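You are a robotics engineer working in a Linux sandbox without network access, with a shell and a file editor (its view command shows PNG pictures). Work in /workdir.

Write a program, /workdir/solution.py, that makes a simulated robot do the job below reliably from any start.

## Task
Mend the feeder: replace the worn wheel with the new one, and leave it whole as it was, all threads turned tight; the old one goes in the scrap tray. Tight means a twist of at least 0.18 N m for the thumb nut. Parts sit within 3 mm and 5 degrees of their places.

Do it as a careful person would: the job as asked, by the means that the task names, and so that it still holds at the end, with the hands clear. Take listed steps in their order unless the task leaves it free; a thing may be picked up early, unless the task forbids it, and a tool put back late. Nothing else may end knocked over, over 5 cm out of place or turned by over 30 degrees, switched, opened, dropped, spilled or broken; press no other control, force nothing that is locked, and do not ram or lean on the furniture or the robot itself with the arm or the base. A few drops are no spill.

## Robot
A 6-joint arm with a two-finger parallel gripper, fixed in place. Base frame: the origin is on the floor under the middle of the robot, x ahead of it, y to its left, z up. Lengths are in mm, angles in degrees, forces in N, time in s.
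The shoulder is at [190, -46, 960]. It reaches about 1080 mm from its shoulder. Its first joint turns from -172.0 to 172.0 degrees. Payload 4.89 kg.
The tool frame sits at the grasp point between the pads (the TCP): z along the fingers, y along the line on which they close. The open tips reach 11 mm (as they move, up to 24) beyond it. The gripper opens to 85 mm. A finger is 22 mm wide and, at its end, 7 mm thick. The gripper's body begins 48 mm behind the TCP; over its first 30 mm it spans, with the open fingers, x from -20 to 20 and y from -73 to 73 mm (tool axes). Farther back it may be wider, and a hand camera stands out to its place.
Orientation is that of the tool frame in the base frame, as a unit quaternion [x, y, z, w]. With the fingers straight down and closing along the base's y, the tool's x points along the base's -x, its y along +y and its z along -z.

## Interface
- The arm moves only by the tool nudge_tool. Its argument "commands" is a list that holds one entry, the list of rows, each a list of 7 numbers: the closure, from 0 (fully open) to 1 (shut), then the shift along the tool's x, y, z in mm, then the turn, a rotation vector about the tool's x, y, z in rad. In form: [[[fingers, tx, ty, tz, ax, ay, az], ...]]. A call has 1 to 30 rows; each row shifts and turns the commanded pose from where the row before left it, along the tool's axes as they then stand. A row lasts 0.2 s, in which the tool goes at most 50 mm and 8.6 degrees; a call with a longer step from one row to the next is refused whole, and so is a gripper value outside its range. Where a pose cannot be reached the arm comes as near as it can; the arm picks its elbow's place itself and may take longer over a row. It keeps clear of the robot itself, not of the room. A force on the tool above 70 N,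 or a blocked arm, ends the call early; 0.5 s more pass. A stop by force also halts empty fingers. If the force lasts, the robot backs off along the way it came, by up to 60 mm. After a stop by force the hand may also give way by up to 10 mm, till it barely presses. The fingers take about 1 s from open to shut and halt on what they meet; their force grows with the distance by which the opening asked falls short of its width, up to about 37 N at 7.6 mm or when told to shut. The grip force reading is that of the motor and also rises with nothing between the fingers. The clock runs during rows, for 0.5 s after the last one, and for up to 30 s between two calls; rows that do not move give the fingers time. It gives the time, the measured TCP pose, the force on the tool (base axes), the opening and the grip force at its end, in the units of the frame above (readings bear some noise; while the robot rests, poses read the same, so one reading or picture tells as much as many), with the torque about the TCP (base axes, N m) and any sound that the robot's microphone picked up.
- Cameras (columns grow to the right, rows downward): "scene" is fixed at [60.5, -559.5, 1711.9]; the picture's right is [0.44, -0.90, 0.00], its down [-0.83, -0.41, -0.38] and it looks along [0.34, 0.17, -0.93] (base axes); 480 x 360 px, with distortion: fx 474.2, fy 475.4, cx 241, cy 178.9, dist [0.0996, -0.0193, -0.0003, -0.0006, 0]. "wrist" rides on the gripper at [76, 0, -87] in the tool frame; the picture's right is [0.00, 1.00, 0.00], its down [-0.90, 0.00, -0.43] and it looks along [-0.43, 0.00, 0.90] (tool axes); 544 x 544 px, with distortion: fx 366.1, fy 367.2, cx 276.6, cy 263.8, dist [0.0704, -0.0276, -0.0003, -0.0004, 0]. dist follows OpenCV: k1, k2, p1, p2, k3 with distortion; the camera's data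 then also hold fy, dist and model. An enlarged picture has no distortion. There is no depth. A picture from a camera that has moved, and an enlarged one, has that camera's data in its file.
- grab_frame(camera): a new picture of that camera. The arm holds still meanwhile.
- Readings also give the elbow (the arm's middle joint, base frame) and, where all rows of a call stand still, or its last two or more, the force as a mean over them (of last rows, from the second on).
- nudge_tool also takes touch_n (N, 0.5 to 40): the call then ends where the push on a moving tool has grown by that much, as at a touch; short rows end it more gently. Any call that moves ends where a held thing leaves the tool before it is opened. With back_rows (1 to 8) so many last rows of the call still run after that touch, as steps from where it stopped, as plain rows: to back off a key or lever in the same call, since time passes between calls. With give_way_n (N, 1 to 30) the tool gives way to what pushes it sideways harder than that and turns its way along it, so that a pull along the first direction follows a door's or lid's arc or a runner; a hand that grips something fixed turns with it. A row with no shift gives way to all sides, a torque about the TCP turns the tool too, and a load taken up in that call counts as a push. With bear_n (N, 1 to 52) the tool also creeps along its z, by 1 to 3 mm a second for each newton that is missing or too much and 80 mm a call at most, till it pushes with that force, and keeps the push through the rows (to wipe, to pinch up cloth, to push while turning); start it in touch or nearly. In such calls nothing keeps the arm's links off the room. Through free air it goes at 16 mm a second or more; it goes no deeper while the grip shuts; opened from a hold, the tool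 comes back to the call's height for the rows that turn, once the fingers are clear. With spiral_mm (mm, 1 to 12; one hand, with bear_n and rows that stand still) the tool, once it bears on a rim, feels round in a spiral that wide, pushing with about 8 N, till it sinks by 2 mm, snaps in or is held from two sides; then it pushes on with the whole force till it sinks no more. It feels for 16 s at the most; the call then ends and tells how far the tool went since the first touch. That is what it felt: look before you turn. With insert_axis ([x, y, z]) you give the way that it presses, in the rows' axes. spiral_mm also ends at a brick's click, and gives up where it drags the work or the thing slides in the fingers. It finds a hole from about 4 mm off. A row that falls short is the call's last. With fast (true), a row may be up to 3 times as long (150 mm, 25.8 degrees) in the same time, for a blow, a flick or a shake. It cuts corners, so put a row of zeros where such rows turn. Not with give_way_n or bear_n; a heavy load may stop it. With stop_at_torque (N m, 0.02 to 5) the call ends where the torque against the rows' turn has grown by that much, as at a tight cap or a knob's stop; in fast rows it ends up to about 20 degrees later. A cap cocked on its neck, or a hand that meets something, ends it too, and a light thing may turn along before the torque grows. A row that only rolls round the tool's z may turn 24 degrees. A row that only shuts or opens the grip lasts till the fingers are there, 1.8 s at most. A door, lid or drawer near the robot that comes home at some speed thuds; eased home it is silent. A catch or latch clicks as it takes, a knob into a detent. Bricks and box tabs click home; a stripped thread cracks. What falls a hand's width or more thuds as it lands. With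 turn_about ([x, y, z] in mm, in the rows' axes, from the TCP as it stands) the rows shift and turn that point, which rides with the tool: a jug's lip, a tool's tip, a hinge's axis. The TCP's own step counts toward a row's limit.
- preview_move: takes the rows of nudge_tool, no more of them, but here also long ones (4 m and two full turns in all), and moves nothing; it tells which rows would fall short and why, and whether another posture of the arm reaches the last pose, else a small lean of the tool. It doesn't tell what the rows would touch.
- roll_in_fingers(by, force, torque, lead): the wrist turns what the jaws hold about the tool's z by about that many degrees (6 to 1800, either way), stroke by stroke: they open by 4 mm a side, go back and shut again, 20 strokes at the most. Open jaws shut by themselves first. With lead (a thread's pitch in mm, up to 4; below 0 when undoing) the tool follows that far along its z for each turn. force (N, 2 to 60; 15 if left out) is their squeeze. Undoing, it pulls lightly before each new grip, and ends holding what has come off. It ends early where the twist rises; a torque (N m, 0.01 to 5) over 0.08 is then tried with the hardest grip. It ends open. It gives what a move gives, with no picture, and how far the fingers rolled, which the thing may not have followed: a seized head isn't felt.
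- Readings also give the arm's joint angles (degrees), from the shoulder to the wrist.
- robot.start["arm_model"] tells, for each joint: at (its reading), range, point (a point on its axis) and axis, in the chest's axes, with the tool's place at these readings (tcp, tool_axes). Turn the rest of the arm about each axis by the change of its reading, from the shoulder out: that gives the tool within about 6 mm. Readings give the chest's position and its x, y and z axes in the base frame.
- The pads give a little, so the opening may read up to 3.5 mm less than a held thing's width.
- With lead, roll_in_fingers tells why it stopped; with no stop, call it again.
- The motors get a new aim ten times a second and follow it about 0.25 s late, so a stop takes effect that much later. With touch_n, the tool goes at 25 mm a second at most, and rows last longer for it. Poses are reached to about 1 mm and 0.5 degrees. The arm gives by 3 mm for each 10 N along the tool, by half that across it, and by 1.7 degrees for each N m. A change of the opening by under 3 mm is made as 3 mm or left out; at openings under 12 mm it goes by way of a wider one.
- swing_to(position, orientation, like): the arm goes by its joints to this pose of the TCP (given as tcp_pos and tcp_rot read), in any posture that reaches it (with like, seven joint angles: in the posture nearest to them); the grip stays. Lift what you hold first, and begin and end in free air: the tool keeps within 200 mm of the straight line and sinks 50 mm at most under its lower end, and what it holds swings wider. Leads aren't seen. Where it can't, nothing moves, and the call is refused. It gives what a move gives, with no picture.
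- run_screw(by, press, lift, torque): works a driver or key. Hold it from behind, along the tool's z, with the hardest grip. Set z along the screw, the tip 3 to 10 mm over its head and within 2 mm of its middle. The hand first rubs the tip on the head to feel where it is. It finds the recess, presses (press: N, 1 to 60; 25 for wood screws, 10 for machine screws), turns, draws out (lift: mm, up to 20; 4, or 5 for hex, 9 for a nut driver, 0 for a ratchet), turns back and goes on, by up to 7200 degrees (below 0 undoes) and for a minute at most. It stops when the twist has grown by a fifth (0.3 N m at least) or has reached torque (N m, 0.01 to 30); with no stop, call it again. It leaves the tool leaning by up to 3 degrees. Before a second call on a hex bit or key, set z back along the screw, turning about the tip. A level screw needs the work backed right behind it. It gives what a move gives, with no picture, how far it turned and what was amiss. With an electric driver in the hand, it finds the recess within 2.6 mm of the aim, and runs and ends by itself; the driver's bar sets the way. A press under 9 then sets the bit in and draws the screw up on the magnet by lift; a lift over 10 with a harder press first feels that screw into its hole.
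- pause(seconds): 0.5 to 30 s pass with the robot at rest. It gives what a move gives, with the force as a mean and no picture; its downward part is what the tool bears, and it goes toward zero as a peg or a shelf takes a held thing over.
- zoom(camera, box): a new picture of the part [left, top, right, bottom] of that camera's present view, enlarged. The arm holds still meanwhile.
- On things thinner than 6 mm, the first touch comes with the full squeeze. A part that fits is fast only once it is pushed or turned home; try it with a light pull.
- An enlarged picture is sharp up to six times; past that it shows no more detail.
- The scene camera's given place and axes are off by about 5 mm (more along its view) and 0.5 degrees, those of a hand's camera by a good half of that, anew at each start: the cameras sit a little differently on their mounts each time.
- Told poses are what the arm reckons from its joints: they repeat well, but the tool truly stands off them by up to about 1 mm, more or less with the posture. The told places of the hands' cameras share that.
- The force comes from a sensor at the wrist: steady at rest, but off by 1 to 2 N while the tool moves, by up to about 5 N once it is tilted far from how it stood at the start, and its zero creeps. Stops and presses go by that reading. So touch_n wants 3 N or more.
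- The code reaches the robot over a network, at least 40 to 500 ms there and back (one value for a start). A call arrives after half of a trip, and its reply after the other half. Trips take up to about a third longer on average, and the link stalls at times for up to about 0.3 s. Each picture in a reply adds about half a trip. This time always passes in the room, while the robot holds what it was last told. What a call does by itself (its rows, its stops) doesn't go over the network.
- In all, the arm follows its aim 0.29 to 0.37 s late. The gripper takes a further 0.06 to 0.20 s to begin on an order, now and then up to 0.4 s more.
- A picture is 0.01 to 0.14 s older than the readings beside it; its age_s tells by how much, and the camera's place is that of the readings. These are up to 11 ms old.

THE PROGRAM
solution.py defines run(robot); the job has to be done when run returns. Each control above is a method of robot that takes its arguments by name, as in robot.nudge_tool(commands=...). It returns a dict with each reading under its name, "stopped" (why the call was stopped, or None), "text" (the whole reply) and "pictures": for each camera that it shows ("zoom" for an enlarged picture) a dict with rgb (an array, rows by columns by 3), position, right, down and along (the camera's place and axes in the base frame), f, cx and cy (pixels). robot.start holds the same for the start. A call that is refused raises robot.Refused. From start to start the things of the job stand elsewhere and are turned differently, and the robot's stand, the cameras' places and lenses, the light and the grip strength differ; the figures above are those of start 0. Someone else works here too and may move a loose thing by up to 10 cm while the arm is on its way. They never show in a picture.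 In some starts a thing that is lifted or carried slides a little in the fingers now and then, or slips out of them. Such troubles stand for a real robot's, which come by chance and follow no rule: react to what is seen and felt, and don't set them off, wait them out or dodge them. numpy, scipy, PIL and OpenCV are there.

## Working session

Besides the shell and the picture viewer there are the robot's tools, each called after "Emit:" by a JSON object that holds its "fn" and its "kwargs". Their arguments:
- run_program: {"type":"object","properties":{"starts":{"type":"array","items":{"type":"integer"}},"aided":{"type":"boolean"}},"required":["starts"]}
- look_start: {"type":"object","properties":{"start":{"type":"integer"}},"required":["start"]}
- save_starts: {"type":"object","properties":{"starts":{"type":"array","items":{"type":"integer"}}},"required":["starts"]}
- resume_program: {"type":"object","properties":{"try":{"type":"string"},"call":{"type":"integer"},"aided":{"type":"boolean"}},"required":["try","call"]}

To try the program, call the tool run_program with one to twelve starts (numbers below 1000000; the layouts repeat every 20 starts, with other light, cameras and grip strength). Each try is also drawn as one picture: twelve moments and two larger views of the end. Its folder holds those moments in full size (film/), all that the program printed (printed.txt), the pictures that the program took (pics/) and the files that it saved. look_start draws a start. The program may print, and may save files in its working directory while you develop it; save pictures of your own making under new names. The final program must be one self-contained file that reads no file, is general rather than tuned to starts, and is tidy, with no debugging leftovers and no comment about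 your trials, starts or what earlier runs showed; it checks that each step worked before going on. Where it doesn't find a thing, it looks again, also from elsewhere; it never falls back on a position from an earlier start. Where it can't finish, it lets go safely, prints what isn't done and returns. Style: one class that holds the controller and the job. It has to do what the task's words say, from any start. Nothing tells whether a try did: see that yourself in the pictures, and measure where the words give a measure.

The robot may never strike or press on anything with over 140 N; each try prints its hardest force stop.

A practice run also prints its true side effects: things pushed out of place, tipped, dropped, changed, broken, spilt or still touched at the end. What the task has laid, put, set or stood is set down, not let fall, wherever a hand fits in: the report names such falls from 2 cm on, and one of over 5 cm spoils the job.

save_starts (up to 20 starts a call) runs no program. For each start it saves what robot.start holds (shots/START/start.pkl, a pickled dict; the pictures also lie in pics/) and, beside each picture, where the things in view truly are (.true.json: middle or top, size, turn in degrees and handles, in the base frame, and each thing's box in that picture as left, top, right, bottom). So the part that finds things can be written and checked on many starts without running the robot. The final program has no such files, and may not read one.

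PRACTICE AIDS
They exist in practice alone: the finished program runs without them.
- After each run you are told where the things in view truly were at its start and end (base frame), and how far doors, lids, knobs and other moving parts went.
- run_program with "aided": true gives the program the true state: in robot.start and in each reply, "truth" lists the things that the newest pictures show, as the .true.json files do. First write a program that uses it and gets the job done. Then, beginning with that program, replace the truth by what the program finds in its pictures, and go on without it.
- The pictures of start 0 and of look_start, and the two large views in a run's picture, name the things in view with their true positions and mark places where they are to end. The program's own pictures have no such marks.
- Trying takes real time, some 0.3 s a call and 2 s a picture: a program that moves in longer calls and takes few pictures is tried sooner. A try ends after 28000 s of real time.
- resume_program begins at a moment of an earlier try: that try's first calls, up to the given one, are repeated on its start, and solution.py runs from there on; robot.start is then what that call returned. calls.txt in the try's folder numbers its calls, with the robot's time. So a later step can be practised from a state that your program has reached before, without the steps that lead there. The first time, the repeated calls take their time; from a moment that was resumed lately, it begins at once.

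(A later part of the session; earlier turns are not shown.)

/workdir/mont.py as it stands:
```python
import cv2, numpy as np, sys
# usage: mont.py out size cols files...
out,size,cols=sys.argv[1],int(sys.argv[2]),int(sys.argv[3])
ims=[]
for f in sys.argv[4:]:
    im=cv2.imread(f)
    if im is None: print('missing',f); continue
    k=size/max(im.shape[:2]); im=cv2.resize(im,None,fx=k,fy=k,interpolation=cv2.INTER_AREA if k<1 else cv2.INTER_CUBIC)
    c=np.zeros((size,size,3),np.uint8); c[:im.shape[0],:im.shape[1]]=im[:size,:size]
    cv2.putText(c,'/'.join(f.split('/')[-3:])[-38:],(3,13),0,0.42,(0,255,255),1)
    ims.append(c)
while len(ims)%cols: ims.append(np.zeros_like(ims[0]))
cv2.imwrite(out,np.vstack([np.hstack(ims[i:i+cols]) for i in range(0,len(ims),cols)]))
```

```bash
cd /workdir; cat src/50_handling.py
```

```text
    # ------------------------------------------------------------------ taking and putting

    def reach_down(self, place):
        """Brings the open fingers down around a part."""
        self.centre_on(place, within=0.8)
        if not self.move(place, step=4.0, touch_n=5.0) and self.hand_place()[2] > place[2] + 3.0:
            raise InterruptedError("the fingers met something on their way down")
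        for _ in range(2):
            if np.linalg.norm(place - self.hand_place()) > 1.1 and not self.now["stopped"]:
                self.move(place, step=2.0, touch_n=5.0)

    def squeeze(self, part, width, firmly=True):
        self.open_to(0.0 if firmly else width - 3.5)
        if not -5.0 < self.now["opening"] - width < 2.0 or self.now["finger_force"] < 5.0:
            raise InterruptedError(f"the fingers did not close on the {part.name}")

    def note_hold(self, part, centre, **details):
        """Notes how a part sits in the fingers. offset: where its centre is in the tool frame; lean, pose, rise:
        at what lean of the hand it is to be set down, how it will then rest and how high that centre will be;
        flip: by how much its yaw differs from the hand's; settled: whether it was upright when taken."""
        offset = self.hand_turn().T @ (centre - self.hand_place()) * [1.0, 0.0, 1.0]
        usual = dict(lean=self.hand_angles()[1], pose=UPRIGHT, rise=part.height, flip=0.0, settled=True)
        self.held, self.hold = part, Record(offset=offset, width=self.now["opening"], **{**usual, **details})

    def check_hold(self):
        """Looks how the held part sits in the fingers now. Gives how far it has slid, or None where
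        it is not made out."""
        part, hold, outline = self.held, self.hold, self.outline(self.held)
        view = self.look_closely(self.hand_place() + self.hand_turn() @ (hold.offset + 3.0 * UP), 8.0 + 0.6 * part.length)
        top, best = view.tcp + view.tool @ hold.offset, None
        starts = self.likely_places(view, [(outline, self.hand_angles()[0])], top, 10.0)[:2]
        for start, tilt in [(top, 0.0)] + [(start[0], tilt) for tilt in (0.0, -12.0, 12.0) for start in starts]:
            def pose(changes):
                return start + view.tool @ changes[:3], view.tool @ self.attitude(0.0, hold.lean + tilt + changes[3]).T

            fit = self.fit_outline(view, outline, pose, [3.0, 0.7, 3.0, 8.0])
            if fit.share > (best.share + 0.05 if best else 0.55):
                best, lean = fit, hold.lean + tilt + fit.changes[3]
            if best and best.share > 0.8:
                break
        if best is None:
            return None
        slid = np.linalg.norm(best.centre - top) + 0.3 * abs(lean - hold.lean)
        hold.offset, hold.lean = view.tool.T @ (best.centre - view.tcp), lean
        return slid

    def grips(self, part, found, lean, aside, turns, width):
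        """The stances for taking a loose part across a width, with the hand turned against it by one of
        turns, and the part that far aside of the fingers' middle. The finger tips stay clear of the ground."""
        corner = (11.0 - aside * np.sign(lean)) * np.sin(np.radians(abs(lean)))
        depth = min(TIP_REACH - part.grip if found.pose == UPRIGHT else 4.0,
                    (found.rise - 1.6 - corner) / np.cos(np.radians(lean)))
        offset = np.array([aside, 0.0, self.tip_reach(width) - depth])
        centre = found.centre + (width != part.width) * part.collar / 2.0 * self.heading(found.yaw)
        stances = self.stances(centre, offset, lean, found.yaw + np.array(turns), width + 11.0)
        for stance in stances:
            stance.width, stance.centre = width, centre
            liked = found.yaw if found.pose == LYING or part is COVER else self.feeder.facing
            stance.cost = stance.crowding + 0.01 * abs(stance.yaw - self.unwound(centre, liked))
        return stances

    def best_stance(self, part, found):
        """The pose from which to take a loose part: upright and at its middle, where reach and room allow."""
        ways = [((0.0, 180.0) if found.pose == LYING or part is COVER else np.arange(0.0, 360.0, 15.0), part.width)]
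        ways += [((90.0, 270.0), part.height)] * (found.pose == LYING)
        choices = []
        for aside, lean in product((0.0, -6.0, 6.0), (0.0, 10.0, 18.0, 26.0, -15.0)):
            for way in ways:
                choices += [(stance.cost + 0.2 * abs(lean) + 6.0 * bool(lean or aside), stance)
                            for stance in self.grips(part, found, lean, aside, *way)]
            if choices and min(cost for cost, _ in choices) < 6.0:
                break
        if not choices:
            raise RuntimeError(f"the {part.name} is out of reach")
        return min(choices, key=lambda choice: choice[0])[1]

    def turning_stance(self, part, found):
        """A pose from which leaning the hand right over turns a part a quarter turn toward upright, or None."""
        if found.pose == INVERTED:
            stances = self.grips(part, found, TURNING_LEAN, 5.5, np.arange(0.0, 360.0, 15.0), part.width)
        else:
            stances = self.grips(part, found, TURNING_LEAN, -2.0 if part in NUTS else 0.0,
                                 (0.0,) if part in NUTS else (0.0, 180.0), part.width)
        return min((stance for stance in stances if stance.crowding < 5.0), key=lambda stance: stance.cost, default=None)

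    def grasp(self, part, found, stance):
        """Takes hold of a loose part that has just been found, and lifts it a little."""
        try:
            self.open_to(stance.width + 11.0)
            self.travel(stance.place + 30.0 * UP, stance.yaw, stance.lean)
            near = self.inspect(part, found.centre, 8.0, 0.4) if found.pose == UPRIGHT else found
            if near is None or near.pose != found.pose:
                raise InterruptedError(f"the {part.name} is not where it was seen")
            if part is COVER:
                self.move(self.hand_place(), stance.yaw + (near.yaw - stance.yaw + 90.0) % 180.0 - 90.0)
            self.reach_down(stance.place + near.centre - found.centre)
            self.squeeze(part, stance.width)
        except InterruptedError:
            self.failed_stances.append(stance)
            raise
        self.note_hold(part, stance.centre + near.centre - found.centre, pose=found.pose, rise=found.rise,
                       flip=90.0 * (round((found.yaw - stance.yaw) / 90.0) % 4), settled=found.pose == UPRIGHT)
        self.move_to_height(self.hand_place()[2] + 22.0, step=8.0)

    def stand_up(self, part):
        """Finds a loose part and sees to it that it stands upright. A part that has no room to be turned
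        is first moved to a spot that has."""
        for _ in range(6):
            found = self.find(part)
            if found.pose == UPRIGHT:
                return found
            stance = self.turning_stance(part, found)
            self.grasp(part, found, stance or self.best_stance(part, found))
            if stance:
                self.hold.lean, self.hold.flip = TURNED_LEAN, 0.0
                self.hold.pose, self.hold.rise = ((LYING, part.face / 2.0) if found.pose == INVERTED
                                                  else (UPRIGHT, (part.height + part.collar) / 2.0))
            self.park()
        raise InterruptedError(f"the {part.name} is still {found.pose}")

    def pick_up(self, part):
        found = self.stand_up(part)
        self.grasp(part, found, self.best_stance(part, found))
        self.check_hold()

    def yaw_at_seat(self, part):
        """The hand's yaw for a part in the feeder: the cover is taken across its width, and the fingers
        fit beside the wheel only along the feeder."""
        return self.unwound(self.stud(0), self.feeder.facing - (90.0 if part is COVER else 0.0))

    def set_fitted(self, part, fitted):
        self.fitted = [other for other in self.fitted if other is not part] + [part] * fitted
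        self.map.heights = {}

    def take_off(self, part):
        """Takes a part off its stud or off the shaft."""
        top = self.stud(part.side, part.seat + part.height)
        if part in NUTS:
            self.unscrew(part)
        else:
            self.open_to(part.width + part.play)
            self.travel(top + (part.grip + 32.0) * UP, self.yaw_at_seat(part))
            self.reach_down(top + part.grip * UP)
            self.squeeze(part, part.width)
            self.note_hold(part, top)
        self.set_fitted(part, False)
        if not self.move_to_height(self.bench + STUD_TOP + part.height + part.grip + 8.0, step=4.0, touch_n=40.0):
            self.move_to_height(top[2] + part.grip, step=2.0, touch_n=20.0)
            self.open_to(part.width + part.play)
            self.set_fitted(part, True)
            raise InterruptedError(f"the {part.name} sticks")
        self.check_hold()
        self.chart(self.look())

    def fetch(self, part):
        """Gets a part into the hand, from wherever it is."""
        if self.held and not (self.held is part and self.hold.settled):
            self.park()
        if not self.held:
            (self.take_off if part in self.fitted else self.pick_up)(part)

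    def stance_over(self, spot):
        """The best pose for setting the held part down on a spot, or None. A part that will not be upright
        needs room to be turned from there."""
        part, hold, centre = self.held, self.hold, spot + self.hold.rise * UP
        if part is COVER:
            yaws = self.yaw_at_seat(part) + np.array([-30.0, 0.0, 30.0, 60.0, 90.0])
        else:
            yaws = self.bearing(spot) + np.arange(-150.0, 151.0, 45.0 if hold.settled else 20.0)
        stances = self.stances(centre, hold.offset, hold.lean, yaws, hold.width + 11.0)
        for stance in stances:
            if hold.pose != UPRIGHT:
                found = Record(pose=hold.pose, centre=centre, rise=hold.rise, yaw=stance.yaw + hold.flip)
                stance.crowding += 0.0 if stance.crowding > 5.0 or self.turning_stance(part, found) else 20.0
        return min(stances, key=lambda stance: stance.crowding + 0.01 * abs(stance.yaw - self.hand_angles()[0]),
                   default=None)

    def set_down(self, stance):
        """Lowers the held part until it stands, and lets go."""
        part = self.held
        if self.hand_place()[2] > stance.place[2] + 30.0:
            self.move_to_height(stance.place[2] + 24.0, step=12.0)
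        touched = not self.move_to_height(stance.place[2] - 12.0, step=1.8, touch_n=4.0)
        if not touched or self.hand_place()[2] > stance.place[2] + 7.0:
            self.failed_stances.append(stance)
            self.move_to_height(stance.place[2] + 30.0, step=8.0)
            raise InterruptedError(f"the {part.name} did not come to stand where it should")
        self.last_seen[part.name] = Record(centre=self.hand_place() + self.hand_turn() @ self.hold.offset,
                                           yaw=stance.yaw + self.hold.flip)
        self.open_to(self.hold.width + 11.0)
        self.move_to_height(self.hand_place()[2] + 25.0, step=8.0)

    def parking_spot(self):
        """A free spot for the held part, well within the reach of an upright hand, and the pose there."""
        for spot in self.free_spots(self.held)[:600]:
            farther = spot + 20.0 * (UP + self.heading(self.bearing(spot)))
            stance = self.posture(farther, self.bearing(spot)) is not None and self.stance_over(spot)
            if stance and stance.crowding < 5.0:
                return spot, stance
        raise InterruptedError(f"no free spot was found for the {self.held.name}")

    def park(self):
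        """Stands the held part on a free spot of the bench."""
        part = self.held
        for _ in range(4):
            spot, stance = self.parking_spot()
            self.travel(stance.place + 24.0 * UP, stance.yaw, stance.lean)
            plan = self.plan_view(self.look(), spot, part.length / 2.0 + 4.0, 1.0)
            if not (self.colour_mask(plan.rgb, "red") & plan.seen).sum() > 150:
                self.set_down(stance)
                self.overlook(spot, CLOSE_HEIGHT)
                return
            self.overlook(spot, CLOSE_HEIGHT)
        raise InterruptedError(f"the spots chosen for the {part.name} were taken")

    def put_on(self, part):
        """Slips the held part onto its stud or the shaft as far as it goes, and lets go."""
        axis, yaw = self.stud(part.side), self.yaw_at_seat(part)
        if part is COVER and self.posture(self.feeder.centre, self.unwound(axis, yaw - self.hold.flip)) is not None:
            yaw = self.unwound(axis, yaw - self.hold.flip)
        entry = self.bench + (SHAFT_TOP if part.seat < COVER.seat else STUD_TOP)
        home = self.bench + part.seat + (THREAD_LENGTH if part in NUTS else 0.0)
        for count in range(4):
            aside, _, deep = self.hold.offset
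            if abs(self.hold.lean) > 6.0 or abs(aside) > 4.0 or not -2.5 < deep - part.grip < 5.5:
                self.park()
                raise InterruptedError(f"the {part.name} needed a better grip")
            place = np.r_[axis[:2], entry + 6.0 + part.height] - self.attitude(yaw, self.hold.lean) @ self.hold.offset
            (self.move if count else self.travel)(place, yaw, self.hold.lean)
            if (self.check_hold() or 0.0) < 0.6:
                break
        underside = self.hold.offset - part.height * self.attitude(0.0, self.hold.lean)[2]

        def gap():
            return (self.hand_place() + self.hand_turn() @ underside)[2] - home

        self.centre_on(axis, 0.3, underside)
        for _ in range(4):
            self.move_to_height(self.hand_place()[2] - gap() - 2.5, step=1.5, touch_n=5.0)
            if gap() < 1.5:
                break
            self.send([np.zeros(6)] * 5, bear_n=8.0, spiral_mm=3.0)
        else:
            self.move_to_height(place[2], step=4.0)
            self.park()
            raise InterruptedError(f"the {part.name} did not go on")
        self.last_seen[part.name] = Record(centre=axis, yaw=yaw + self.hold.flip)
        self.open_to(part.width + part.play)
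        self.set_fitted(part, True)

    # ------------------------------------------------------------------ the thumb nuts

    def wind_up(self, nut, way):
        """Brings the open fingers around a nut, with the wrist wound back for a full stroke: way is 1
        to tighten, -1 to undo and 0 for the middle of the wrist's range."""
        rise = np.clip(self.turns_undone[nut.name] * THREAD_PITCH, 0.0, THREAD_LENGTH)
        place = self.stud(nut.side, nut.seat + nut.height + rise + nut.grip)
        yaw = self.posture(place, self.feeder.facing)[0] + way * STROKE_ROWS * ROLL_PER_ROW / 2.0
        self.open_to(nut.width + nut.play)
        if np.linalg.norm(place - self.hand_place()) > 8.0:
            self.travel(place + 20.0 * UP, self.hand_angles()[0])
        if abs(self.hand_angles()[1]) > 0.7:
            self.move(self.hand_place(), lean=0.0)
        back = self.hand_angles()[0] - yaw
        rows = int(abs(back) / ROLL_PER_ROW) + 1
        self.roll(back / rows, rows)
        self.reach_down(place)

    def unscrew(self, nut):
        """Turns a nut until a light pull lifts it off its thread, and keeps hold of it."""
        for _ in range(12):
            self.wind_up(nut, -1)
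            self.squeeze(nut, nut.width)
            self.roll(-ROLL_PER_ROW, STROKE_ROWS)
            self.turns_undone[nut.name] += STROKE_ROWS * ROLL_PER_ROW / 360.0
            if self.turns_undone[nut.name] * THREAD_PITCH > THREAD_LENGTH - 0.5:
                top = self.stud(nut.side, nut.seat + nut.height + THREAD_LENGTH)
                lifted = self.hand_place()[2] + 8.0
                if self.move_to_height(lifted, step=0.7, touch_n=7.0):
                    self.turns_undone[nut.name] = THREAD_LENGTH / THREAD_PITCH
                    self.note_hold(nut, top + 8.0 * UP)
                    return
        raise InterruptedError(f"the {nut.name} did not come off")

    def run_down(self, nut):
        """Turns a nut down its thread in a light grip until it meets the cover. If it binds early, it
        is backed off and started again."""
        for _ in range(14):
            self.wind_up(nut, 1)
            self.squeeze(nut, nut.width, firmly=False)
            self.move_to_height(self.hand_place()[2] - 1.0)
            start = self.hand_angles()[0]
            bound = not self.roll(ROLL_PER_ROW, STROKE_ROWS, stop_at_torque=0.1)
            turned = start - self.hand_angles()[0]
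            self.turns_undone[nut.name] -= turned / 360.0
            if bound and self.turns_undone[nut.name] < 1.5:
                return
            if bound:
                self.roll(-turned / STROKE_ROWS, STROKE_ROWS)
                self.turns_undone[nut.name] += turned / 360.0
        raise InterruptedError(f"the {nut.name} did not run down")

    def tighten(self, nut):
        """Draws a nut up, then turns it on by small steps until the wrist reads a twist well over
        what counts as tight. Gives that twist."""
        if self.turns_undone[nut.name] > 0.0:
            self.run_down(nut)
        self.wind_up(nut, 0)
        self.now = self.robot.roll_in_fingers(by=720.0, force=20.0, torque=DRAW_UP, lead=THREAD_PITCH)
        self.aim = self.hand_turn()
        self.turns_undone[nut.name] = 0.0
        self.wind_up(nut, 0)
        idle = []
        for _ in range(4):
            self.rest(1)
            idle.append(self.now["moment"][2])
        self.squeeze(nut, nut.width)
        for _ in range(30):
            self.roll(1.2)
            twist = self.now["moment"][2] - np.mean(idle)
            if twist > TIGHT + 0.07:
                self.open_to(nut.width + nut.play)
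                return twist
        raise InterruptedError(f"the {nut.name} did not come tight")
```

```bash
cd /workdir; cat src/60_job.py; cat build.sh ed.py dev_tail.py d_full.py d_toss.py
```

```text
    # ------------------------------------------------------------------ the job

    def attempt(self, step, *parts, tries=12):
        """Runs a step, again if something came in between."""
        for _ in range(tries):
            try:
                return step(*parts)
            except (InterruptedError, self.robot.Refused) as trouble:
                print(f"Trying again: {trouble}.")
                last = trouble
                self.draw_back()
        raise RuntimeError(last)

    def draw_back(self):
        """Unless the hand carries a part, opens it and lifts it out of whatever it was at."""
        try:
            if not self.held:
                self.open_to(max(self.now["opening"] + 5.0, 28.0))
                self.move_to_height(max(self.hand_place()[2], self.bench + CLEAR_HEIGHT), step=12.0)
        except InterruptedError as trouble:
            print(f"While drawing back: {trouble}.")

    def survey(self):
        """Measures the feeder, maps the bench and makes sure that the tray and the new wheel are there."""
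        self.map = None
        self.locate_feeder()
        self.measure_feeder()
        self.open_to(FULL_OPENING)
        self.start_map()
        for point, height in list(self.viewpoints(None))[:4]:
            self.tray_in(self.overlook(point, height))
        if TRAY.name not in self.last_seen:
            self.find_tray()
        self.find(NEW_WHEEL)

    def look_for_fall_back(self, part):
        """A part that left the fingers over the feeder may have dropped onto its seat."""
        if not self.held and part not in self.fitted and part.name in self.last_seen:
            if np.linalg.norm((self.last_seen[part.name].centre - self.stud(part.side))[:2]) < 25.0:
                self.set_fitted(part, self.on_its_seat(part, THREAD_LENGTH if part in NUTS else 0.0))

    def put_aside(self, part):
        self.look_for_fall_back(part)
        if not self.held and part not in self.fitted:
            found = self.stand_up(part)
            if not self.over_box(found.centre, BASE_PLATE, part.length / 2.0):
                self.overlook(found.centre, CLOSE_HEIGHT)
                return
        self.fetch(part)
        self.park()

    def scrap(self, part):
        self.look_for_fall_back(part)
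        for _ in range(4):
            if not self.held:
                self.find_tray()
                if part not in self.fitted and self.in_tray(self.find(part).centre):
                    return
            self.fetch(part)
            spot = np.r_[self.last_seen[TRAY.name].centre[:2], self.bench + TRAY.floor]
            self.map.ground[np.linalg.norm(self.map.points - spot, axis=2) < 38.0] = FREE
            self.map.heights = {}
            stance = self.stance_over(spot)
            if stance is None:
                raise RuntimeError("the scrap tray is out of reach")
            self.travel(stance.place + 32.0 * UP, stance.yaw, stance.lean)
            plan = self.plan_view(self.look(), spot, 32.0, 1.0)
            if self.colour_mask(plan.rgb, "red")[plan.seen].mean() > 0.8:
                self.set_down(stance)
            else:
                self.find_tray()
        raise InterruptedError(f"the {part.name} did not get into the tray")

    def refit(self, part):
        self.look_for_fall_back(part)
        if part not in self.fitted:
            self.fetch(part)
            self.put_on(part)
        if part in NUTS:
            print(f"The {part.name} is drawn up with {self.tighten(part):.2f} N m.")
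        self.move_to_height(self.bench + CLEAR_HEIGHT, step=10.0)
        if not self.on_its_seat(part):
            self.set_fitted(part, part in NUTS)
            raise InterruptedError(f"the {part.name} does not sit on its seat")

    def mend(self):
        steps = [("look the work over", self.survey)]
        steps += [(f"take off the {part.name}", self.put_aside, part) for part in (*NUTS, COVER, BUSH)]
        steps += [("put the worn wheel in the scrap tray", self.scrap, WORN_WHEEL)]
        steps += [(f"fit the {part.name}", self.refit, part) for part in (NEW_WHEEL, BUSH, COVER, *NUTS)]
        try:
            while steps:
                self.attempt(*steps[0][1:])
                steps.pop(0)
            print("The feeder is mended.")
        except RuntimeError as trouble:
            print(f"Giving up: {trouble}. Not done: {'; '.join(step[0] for step in steps)}.")
        self.leave()

    def leave(self):
        """Stands down what the hand still holds and lifts the hand clear."""
        try:
            if self.held:
                self.attempt(lambda: self.held and self.park(), tries=3)
            self.draw_back()
            if self.feeder:
                self.overlook(self.stud(0) - 60.0 * self.heading(self.feeder.facing))
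        except (RuntimeError, InterruptedError) as trouble:
            print(f"The hand could not be cleared: {trouble}.")


def run(robot):
    FeederRepair(robot).mend()
#!/bin/bash
# build.sh TAIL : development build;  build.sh : final build
cd /workdir
if [ -z "$1" ]; then cat src/*.py > solution.py; else cat src/*.py dev_tail.py "$1" > solution.py; fi
python3 -c "import ast;ast.parse(open('solution.py').read())"
def edit(p,pairs):
    s=open('/workdir/src/'+p).read()
    for old,new in pairs:
        if isinstance(old,tuple): old=s[s.index(old[0]):(s.index(old[1],s.index(old[0])) if old[1] else len(s))]
        assert s.count(old)==1,(p,old,s.count(old))
        s=s.replace(old,new)
    open('/workdir/src/'+p,'w').write(s)


import pickle, time, os, traceback, copy
np.set_printoptions(suppress=True, precision=2, linewidth=200)
class Tap:
    """development only: logs calls and saves replies with pictures"""
    def __init__(s, robot):
        s.r=robot; s.start=robot.start; s.Refused=robot.Refused; s.n=0; s.log=open('log.txt','w'); pickle.dump(robot.start,open('start.pkl','wb')); s.last=robot.start
    def note(s,*a): s.log.write('   # '+' '.join(str(x) for x in a).replace('array','').replace('np.float64','').replace('(','').replace(')','')+'\n'); s.log.flush()
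    def __getattr__(s, name):
        def f(**kw):
            import sys
            fr=sys._getframe(1); names=[]
            while fr and len(names)<7:
                if fr.f_code.co_name not in ('send','follow','<genexpr>','move','run','<module>','attempt','<lambda>','wrapped','mend','fetch'): names.append(fr.f_code.co_name)
                if fr.f_code.co_name=='run': break
                fr=fr.f_back
            l=getattr(s.r,name)(**kw); s.n+=1
            if 'time_s' in l: s.last={k:v for k,v in l.items() if k not in ('pictures','truth','heard')}
            ret=l
            if 'time_s' not in l: l={**{k:s.last[k] for k in ('time_s','tcp_pos','tcp_rot','force','moment','opening','finger_force','joint angles')},**{k:v for k,v in l.items() if k in('pictures','truth','stopped','heard')}}
            tag='<'.join(names[:4])
            if l.get('pictures'):
                l2=dict(l); l2['tag']=tag; l2['state']=s.state()
                pickle.dump(l2,open(f'v{s.n:03d}.pkl','wb'))
                cv2.imwrite(f'v{s.n:03d}.jpg',list(l['pictures'].values())[0]['rgb'][...,::-1])
                s.truth=l.get('truth')
            extra={k:v for k,v in l.items() if k not in ('stopped','text','time_s','tcp_pos','tcp_rot','force','moment','opening','finger_force','joint angles','elbow','chest position','chest axes','truth','pictures','mean force') and not k.startswith(('joints allow','stopped'))}
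            o={k:v for k,v in kw.items() if k not in('commands','camera','box')}
            if not tag.startswith('rest<look'):
                s.log.write(f"{s.n} t{l['time_s']} {name[:4]} {tag} p{l['tcp_pos']} j7={l['joint angles'][6]} F{l['force']} Mz{l['moment'][2]} o{l['opening']}/{l['finger_force']:.0f} {o or ''} {(l['stopped'] or '')[:60]} {extra or ''}\n"); s.log.flush()
            if 'heard' in l: print('   [heard]', l['heard'], s.n, l['time_s'], tag)
            return ret
        return f

def tapped(robot):
    tap=Tap(robot); j=FeederRepair(tap)
    tap.state=lambda: dict(mount=j.mount_error.copy(), bench=j.bench, feeder=None if j.feeder is None else dict(vars(j.feeder)), tints=j.bench_tints,
        held=j.held and j.held.name, hold=j.hold and dict(vars(j.hold)), fitted=[p.name for p in j.fitted], ground=j.map and j.map.ground.astype(np.uint8),
        last={k:(v.centre,v.yaw) for k,v in j.last_seen.items()})
    def wrap(name, show):
        g=getattr(j,name)
        def wrapped(*a,**k):
            r=g(*a,**k); tap.note(name,show(r,*a)); return r
        setattr(j,name,wrapped)
    wrap('measure_feeder',lambda r: (j.feeder.centre,round(j.feeder.yaw,2),j.mount_error[:3],np.degrees(j.mount_error[3:])))
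    wrap('note_hold',lambda r,p,*a: (p.name,j.hold.offset,round(j.hold.lean,2)))
    wrap('check_hold',lambda r: (j.held.name,r and round(r,2),j.hold.offset,round(j.hold.lean,2)))
    wrap('inspect',lambda r,p,near,*a: (p.name,near,r and (r.centre-near,r.pose,round(r.yaw))))
    wrap('on_its_seat',lambda r,p,*a: (p.name,r))
    wrap('best_stance',lambda r,p,*a: (p.name,r.place,round(r.yaw),r.lean,round(r.crowding,1)))
    wrap('grasp',lambda r,p,f,s: (p.name,f.pose,s.place,round(s.yaw),s.lean,round(s.crowding,1)))
    wrap('sightings_on_feeder',lambda r,p: (p.name,r))
    wrap('sightings',lambda r,v,p: (p.name,r))
    wrap('draw_back',lambda r: '')
    return tap,j
def run(robot):
    tap,j=tapped(robot)
    try: j.mend()
    except Exception: print(traceback.format_exc()[-1500:])
def run(robot):
    import sys, random, builtins
    tap,j=tapped(robot)
    rnd=random.Random(int(abs(sum(robot.start['tcp_pos']))*100)+SEED)
    out=open('toss.txt','w')
    def say(*a): out.write(' '.join(str(x) for x in a)+'\n'); out.flush()
    globals()['print']=lambda *a: say('     ',tap.n,*[str(x)[:90] for x in a])
    def loc(c): return np.round(np.r_[((np.array(c)-j.stud(0))@j.spin(j.feeder.yaw))]).astype(int)
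    look=j.look; pend={}
    def l(*a):
        v=look(*a)
        if pend:
            part=pend['p']; key={'cover':'feeder cover'}.get(part.name,part.name.replace('left ','').replace('right ',''))
            ts=[t for t in tap.truth or [] if t['name']==key and 'centre' in t and not j.is_another(part,np.array(t['centre']))]
            if ts: pend.clear(); say('   landed',*[(str(loc(t['centre'])),t['tilt']) for t in ts])
        return v
    j.look=l
    def toss(part):
        j.fetch(part)
        for _ in range(50):
            spot=j.stud(0)+j.spin(j.feeder.yaw)@[rnd.uniform(-140,140),rnd.uniform(-40,85),0]
            yaw=j.unwound(spot,j.feeder.facing-(90 if part is COVER else 0)+rnd.uniform(-40,40)); lean=rnd.choice(LEANS(part))
            place=spot+rnd.uniform(45,100)*UP
            place[2]+=max(0,8-j.headroom(place,yaw,lean,margin=10))
            if place[2]<j.bench+150 and j.posture(place,yaw,lean) is not None: break
        j.travel(place,yaw,lean)
        j.last_seen[part.name]=Record(centre=j.hand_place(),yaw=yaw+j.hold.flip)
        j.open_to(part.width+10); j.draw_back(); pend['p']=part
        say('TOSS',part.name,loc(place),lean,'call',tap.n)
    try:
        j.attempt(j.survey)
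        for part,n in PLAN:
            if part is NEW_WHEEL: j.attempt(j.scrap,WORN_WHEEL)
            for _ in range(n):
                j.attempt(toss,part)
                j.attempt(lambda: (j.look_for_fall_back(part),j.fetch(part))); say('   in hand at',tap.n)
            j.attempt(j.put_aside,part)
        builtins.print('all tosses recovered')
    except RuntimeError as e: builtins.print('FAILED',str(e)[:80],tap.n)
    except Exception: builtins.print(traceback.format_exc()[-1200:])
SEED=1
LEANS=lambda p: (0,) if p is COVER else (0,-35,-50)
PLAN=[(NUTS[0],4),(NUTS[1],2),(COVER,4),(BUSH,2)]
```

```bash
cd /workdir; cat lz.py off.py t15.py; ls runs | tail -30; python3 lz.py 019 16:147 3:505 3:326:f 5:241; ls -la m*.png
```

```text
import sys,subprocess
# lz.py RUN k:call ... : last zoom before that call ('k:call:f' = last zoom from find)
fs=[]
for a in sys.argv[2:]:
    k,c,*m=a.split(':'); r=f'runs/{sys.argv[1]}_start{k}'
    L=open(r+'/log.txt').read().split('\n')
    z=[i for i,l in enumerate(L) if ' zoom ' in l and int(l.split()[0])<=int(c) and (not m or '<find' in l)][-1]
    fs.append(f'{r}/v{int(L[z].split()[0]):03d}.jpg'); print(a,L[z].split()[0],*[x.strip()[:110] for x in L[z+1:z+3] if '#' in x])
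subprocess.run(['python3','mont.py','m.png','400','4',*fs])
import pickle, glob, sys, numpy as np, cv2, importlib, types
np.set_printoptions(suppress=True, precision=2, linewidth=200)
src=''.join(open(f).read() for f in sorted(glob.glob('/workdir/src/*.py')))
S=types.ModuleType('S'); exec(compile(src,'S','exec'),S.__dict__)
from types import SimpleNamespace as R
def job(run):
    st=pickle.load(open(f'{run}/start.pkl','rb'))
    return S.FeederRepair(R(start=st))
def view(j,f,state=True):
    l=pickle.load(open(f,'rb')); j.now=l
    n,p=list(l['pictures'].items())[0]
    if state and l.get('state'):
        s=l['state']; j.mount_error=s['mount']; j.bench=s['bench']; j.feeder=None if s['feeder'] is None else R(**s['feeder'])
        if 'tints' in s:
            P={p.name:p for p in (*S.NUTS,S.COVER,S.BUSH,S.WORN_WHEEL,S.NEW_WHEEL)}
            j.bench_tints=s['tints']; j.held=P.get(s['held']); j.hold=s['hold'] and R(**s['hold']); j.fitted=[P[k] for k in s['fitted']]
            j.last_seen={k:R(centre=c,yaw=y) for k,(c,y) in s['last'].items()}
            if s['ground'] is not None:
                N=len(s['ground']); st=(np.arange(N)-N//2)*2.; j.map=R(points=j.stud(0)+np.stack([*np.meshgrid(st,st),np.zeros((N,N))],-1),ground=s['ground'].astype(int),heights={},inland=None)
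    v=j.as_view(p,n!='scene')
    if n=='wrist': v.clear-=j.silhouette(v,[v.tcp+so@v.tool.T for so in j.hand_solids()])
    v.tag=l['tag']; v.truth=l.get('truth'); v.file=f
    return v
def draw(j,v,fits,k=3,box=None):
    im=cv2.resize(np.clip(v.rgb[...,::-1],0,255).astype(np.uint8),None,fx=k,fy=k,interpolation=cv2.INTER_CUBIC)
    for f in fits:
        for p in f.rim_pixels: cv2.circle(im,tuple(int(round(x)) for x in (p+.5)*k-.5),1,(0,255,0),-1)
    if box is not None:
        a,b,c,d=[max(0,int(x*k)) for x in box]; im=im[b:d,a:c]
    return im

def showmap(j,marks=()):
    h=j.heights(); im=cv2.applyColorMap(np.clip(h*255/280+40*(h>0),0,255).astype(np.uint8),cv2.COLORMAP_JET); im[h==0]=(90,90,90)
    for m in marks:
        r,c=j.cells(np.array(m,float)); cv2.circle(im,(int(c),int(r)),6,(255,255,255),1)
    return cv2.resize(im[::-1].copy(),(481,481),interpolation=cv2.INTER_NEAREST)
from off import *
r=sys.argv[1]; ims=[]
for n in sys.argv[2:]:
    j=job(r); v=view(j,f'{r}/v{int(n):03d}.pkl'); ims.append(cv2.resize(v.rgb[...,::-1].astype(np.uint8),(481,481))); ims.append(showmap(j,[c.centre for c in j.last_seen.values()]))
    print(n,v.tag,[(t['name'],t.get('centre'),t.get('tilt')) for t in v.truth or []])
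cv2.imwrite('m2.png',np.vstack([np.hstack(ims[0::2]),np.hstack(ims[1::2])]))
015_start8
016_start1
016_start10
016_start15
016_start2
016_start4
016_start8
017_start15
017_start2
017_start4
018_start0
018_start11
018_start12
018_start13
018_start14
018_start16
018_start17
018_start3
018_start5
018_start6
018_start7
018_start9
019_start0
019_start12
019_start16
019_start18
019_start19
019_start3
019_start5
019_start9
16:147 142 # inspect 'left thumb nut', [ 505.75, -440.59,  754.9 ], [-1.09,  3.55, -2.8 ], 'on its side', -84
3:505 500 # inspect 'right thumb nut', [612.41, 465.72, 755.3 ], [-2.69,  0.16, -2.8 ], 'on its side', -10
3:326:f 326 # inspect 'left thumb nut', [533.02, 458.67, 755.3 ], [2.34, 0.06, 0.05], 'upright', 0 # best_stance 'left thumb nut', [535.36, 458.72, 766.7 ], 90, 0.0, 0.0
5:241 235 # inspect 'left thumb nut', [ 380.85, -474.64,  754.4 ], [-0.94,  0.64, -5.  ], 'upside down', 0
-rw-r--r-- 1 agent agent  564229 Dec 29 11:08 m.png
-rw-r--r-- 1 agent agent 1281659 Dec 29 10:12 m2.png
-rw-r--r-- 1 agent agent  564229 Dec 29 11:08 m3.png
```

View /workdir/m.png

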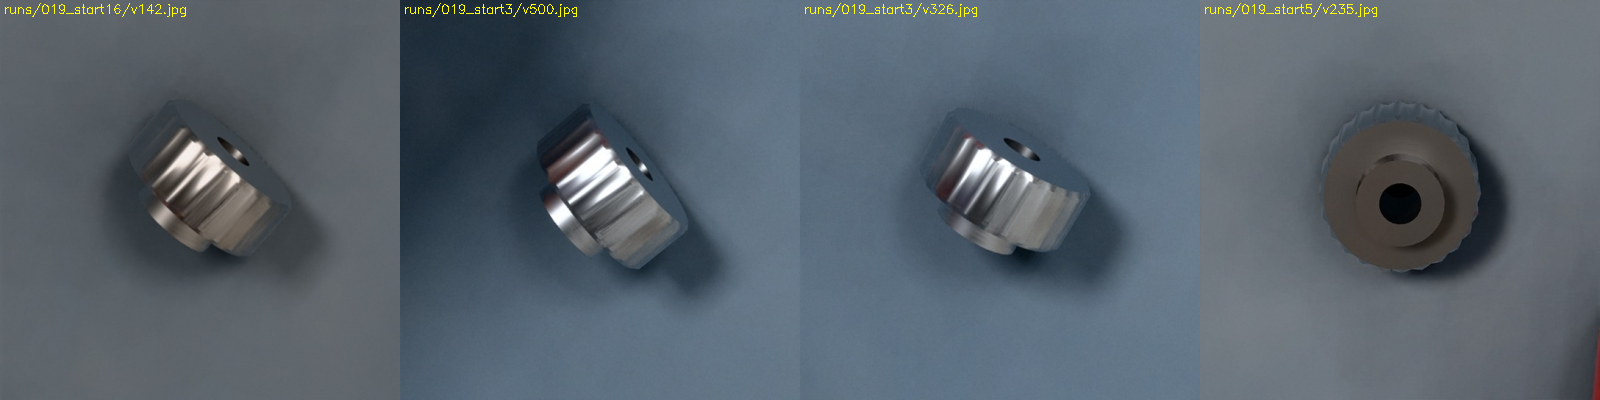

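```bash
cd /workdir; sed -n '/^130 /,/^175 /p' runs/019_start16/log.txt | cut -c1-220; cat runs/019_start16/toss.txt | head -30
```

```text
130 t260.6 nudg travel<overlook<all_sightings<find p[506.4, -438.8, 929.7] j7=-12.0 F[0.4, 0.2, -0.1] Mz-0.04 o26.5/0   
132 t261.9 grab look<l<overlook<all_sightings p[506.5, -438.7, 929.6] j7=-12.0 F[0.5, 0.5, -0.1] Mz-0.04 o26.5/0   
   # sightings 'left thumb nut', [[ 502.85, -503.28,  754.9 ], [ 505.75, -440.59,  754.9 ], [ 690.32, -576.46,  754.9 ]]
133 t265.9 nudg travel<overlook<find<stand_up p[502.3, -504.2, 929.8] j7=-11.9 F[-0.1, 0.1, 0.0] Mz-0.03 o26.5/0   
135 t267.1 grab look<l<overlook<find p[503.4, -504.1, 930.2] j7=-11.8 F[-0.2, 0.1, 0.4] Mz-0.03 o26.5/0   
137 t269.1 zoom look_closely<inspect<find<stand_up p[503.4, -504.1, 930.2] j7=-11.8 F[0.1, 0.5, 0.3] Mz-0.04 o26.5/0   
   # inspect 'left thumb nut', [ 502.85, -503.28,  754.9 ], None
138 t272.3 nudg travel<overlook<find<stand_up p[504.9, -440.1, 930.2] j7=-12.3 F[0.1, -0.2, 0.3] Mz-0.03 o26.5/0   
140 t273.5 grab look<l<overlook<find p[504.9, -440.6, 930.1] j7=-12.3 F[0.3, -0.5, 0.3] Mz-0.02 o26.5/0   
142 t275.4 zoom look_closely<inspect<find<stand_up p[504.9, -440.6, 930.1] j7=-12.3 F[-0.2, -0.3, 0.2] Mz-0.02 o26.5/0   
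   # inspect 'left thumb nut', [ 505.75, -440.59,  754.9 ], [-1.09,  3.55, -2.8 ], 'on its side', -84
143 t278.9 nudg open_to<grasp<stand_up<pick_up p[505.3, -439.7, 930.1] j7=-12.2 F[-0.1, -0.4, 0.3] Mz-0.03 o37.3/0   
144 t281.6 nudg travel<grasp<stand_up<pick_up p[503.7, -424.2, 904.8] j7=30.2 F[1.2, 0.0, -0.9] Mz-0.15 o37.3/0   
145 t283.4 nudg travel<grasp<stand_up<pick_up p[502.6, -424.4, 796.4] j7=30.1 F[1.2, 0.1, -0.2] Mz-0.14 o37.3/0   
146 t286.0 nudg reach_down<grasp<stand_up<pick_up p[503.7, -425.0, 767.3] j7=30.2 F[1.3, 0.0, 0.2] Mz-0.14 o37.3/0 {'touch_n': 5.0}  
147 t287.9 nudg open_to<squeeze<grasp<stand_up p[503.6, -424.9, 767.2] j7=30.2 F[1.1, 0.2, -0.3] Mz-0.12 o0.0/31   
148 t289.7 nudg open_to<draw_back p[503.6, -424.9, 767.2] j7=30.2 F[1.3, -0.1, -0.1] Mz-0.14 o28.1/0   
149 t293.2 nudg move_to_height<draw_back p[503.6, -424.1, 904.4] j7=30.2 F[1.1, -0.3, -1.2] Mz-0.15 o28.1/0   
   # draw_back 
150 t295.9 nudg travel<overlook<all_sightings<find p[504.9, -437.6, 930.7] j7=-12.5 F[0.3, 0.0, 0.3] Mz-0.05 o28.1/0   
152 t297.1 grab look<l<overlook<all_sightings p[504.9, -437.8, 930.8] j7=-12.5 F[0.0, -0.1, 0.2] Mz-0.05 o28.1/0   
   # sightings 'left thumb nut', [[ 577.53, -407.27,  754.9 ], [ 688.19, -567.33,  754.9 ]]
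153 t300.7 nudg travel<overlook<find<stand_up p[577.4, -406.3, 928.9] j7=-11.6 F[-0.4, 0.4, 0.3] Mz-0.02 o28.1/0   
155 t301.9 grab look<l<overlook<find p[577.1, -406.6, 929.0] j7=-11.7 F[-0.1, 0.2, 0.4] Mz-0.02 o28.1/0   
157 t303.7 zoom look_closely<inspect<find<stand_up p[577.1, -406.6, 929.0] j7=-11.7 F[-0.1, -0.2, 0.4] Mz-0.01 o28.1/0   
   # inspect 'left thumb nut', [ 577.53, -407.27,  754.9 ], [-2.2 ,  3.67, -2.8 ], 'on its side', -68
158 t307.0 nudg open_to<grasp<stand_up<pick_up p[577.1, -406.6, 929.0] j7=-11.7 F[-0.2, 0.1, 0.2] Mz-0.01 o36.7/0   
159 t309.8 nudg travel<grasp<stand_up<pick_up p[571.2, -392.0, 905.8] j7=19.5 F[1.5, 0.2, -0.6] Mz-0.13 o36.7/0   
160 t311.6 nudg travel<grasp<stand_up<pick_up p[569.9, -392.0, 796.4] j7=19.4 F[1.2, 0.4, -0.7] Mz-0.14 o36.7/0   
161 t314.1 nudg reach_down<grasp<stand_up<pick_up p[570.1, -391.9, 767.0] j7=19.3 F[1.2, 0.4, -0.4] Mz-0.15 o36.7/0 {'touch_n': 5.0}  
162 t316.0 nudg open_to<squeeze<grasp<stand_up p[570.1, -391.8, 767.0] j7=19.3 F[1.1, 0.6, -0.4] Mz-0.14 o25.9/43   
   # note_hold 'left thumb nut', [-1.95,  0.  , 19.61], 35.1
163 t317.6 nudg move_to_height<grasp<stand_up<pick_up p[570.6, -392.1, 789.0] j7=19.4 F[1.4, 0.2, -1.5] Mz-0.15 o25.9/44   
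   # grasp 'left thumb nut', 'on its side', [ 570.52, -391.71,  766.94], -68, 35.0, 0.0
164 t323.3 nudg travel<park<stand_up<pick_up p[519.6, -432.7, 874.7] j7=-50.9 F[0.2, -2.3, -0.3] Mz-0.31 o25.9/44   
165 t326.0 nudg travel<park<stand_up<pick_up p[519.3, -434.5, 787.0] j7=-51.5 F[0.7, -1.7, -0.6] Mz-0.27 o25.9/44   
167 t327.3 grab look<l<park<stand_up p[519.1, -434.5, 787.2] j7=-51.6 F[0.5, -1.9, -0.4] Mz-0.27 o25.9/44   
168 t332.1 nudg move_to_height<set_down<park<stand_up p[519.3, -434.7, 762.7] j7=-51.6 F[0.1, -2.2, 0.7] Mz-0.28 o25.9/44 {'touch_n': 4.0} stopped in row 17: the force on the tool changed by as much  
169 t333.4 nudg open_to<set_down<park<stand_up p[519.2, -434.6, 762.7] j7=-51.6 F[0.2, -1.9, 0.0] Mz-0.27 o36.7/0   
170 t335.3 nudg move_to_height<set_down<park<stand_up p[519.4, -434.4, 787.6] j7=-51.6 F[0.3, -2.0, -0.5] Mz-0.3 o36.7/0   
171 t337.4 nudg move_to_height<travel<overlook<park p[519.5, -434.4, 905.0] j7=-51.6 F[0.2, -2.1, -0.7] Mz-0.3 o36.7/0   
172 t341.0 nudg travel<overlook<park<stand_up p[506.2, -440.6, 929.9] j7=-12.6 F[-0.6, 0.1, -0.6] Mz-0.04 o36.7/0   
174 t342.2 grab look<l<overlook<park p[506.1, -440.8, 929.7] j7=-12.7 F[0.2, -0.1, -0.3] Mz-0.04 o36.7/0   
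175 t344.6 nudg travel<overlook<all_sightings<find p[506.1, -440.7, 929.7] j7=-12.0 F[-0.4, -0.4, -0.5] Mz-0.04 o36.7/0   
TOSS left thumb nut [-23  45 113] 0 call 103
   landed ('[19 56 12]', 90)
      147 Trying again: the fingers did not close on the left thumb nut.
   in hand at 192
      194    [heard] thud 194 373.9 open_to<toss
TOSS left thumb nut [-41  42 134] -35 call 196
   landed ('[ 97 192   7]', 180)
      219 Trying again: the fingers did not close on the left thumb nut.
      235 Trying again: the fingers did not close on the left thumb nut.
      250 Trying again: the fingers did not close on the left thumb nut.
      266 Trying again: the fingers did not close on the left thumb nut.
      281 Trying again: the fingers did not close on the left thumb nut.
      297 Trying again: the fingers did not close on the left thumb nut.
      314 Trying again: the fingers did not close on the left thumb nut.
      329 Trying again: the fingers did not close on the left thumb nut.
      345 Trying again: the fingers did not close on the left thumb nut.
      361 Trying again: the fingers did not close on the left thumb nut.
      376 Trying again: the fingers did not close on the left thumb nut.
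      391 Trying again: the fingers did not close on the left thumb nut.
```

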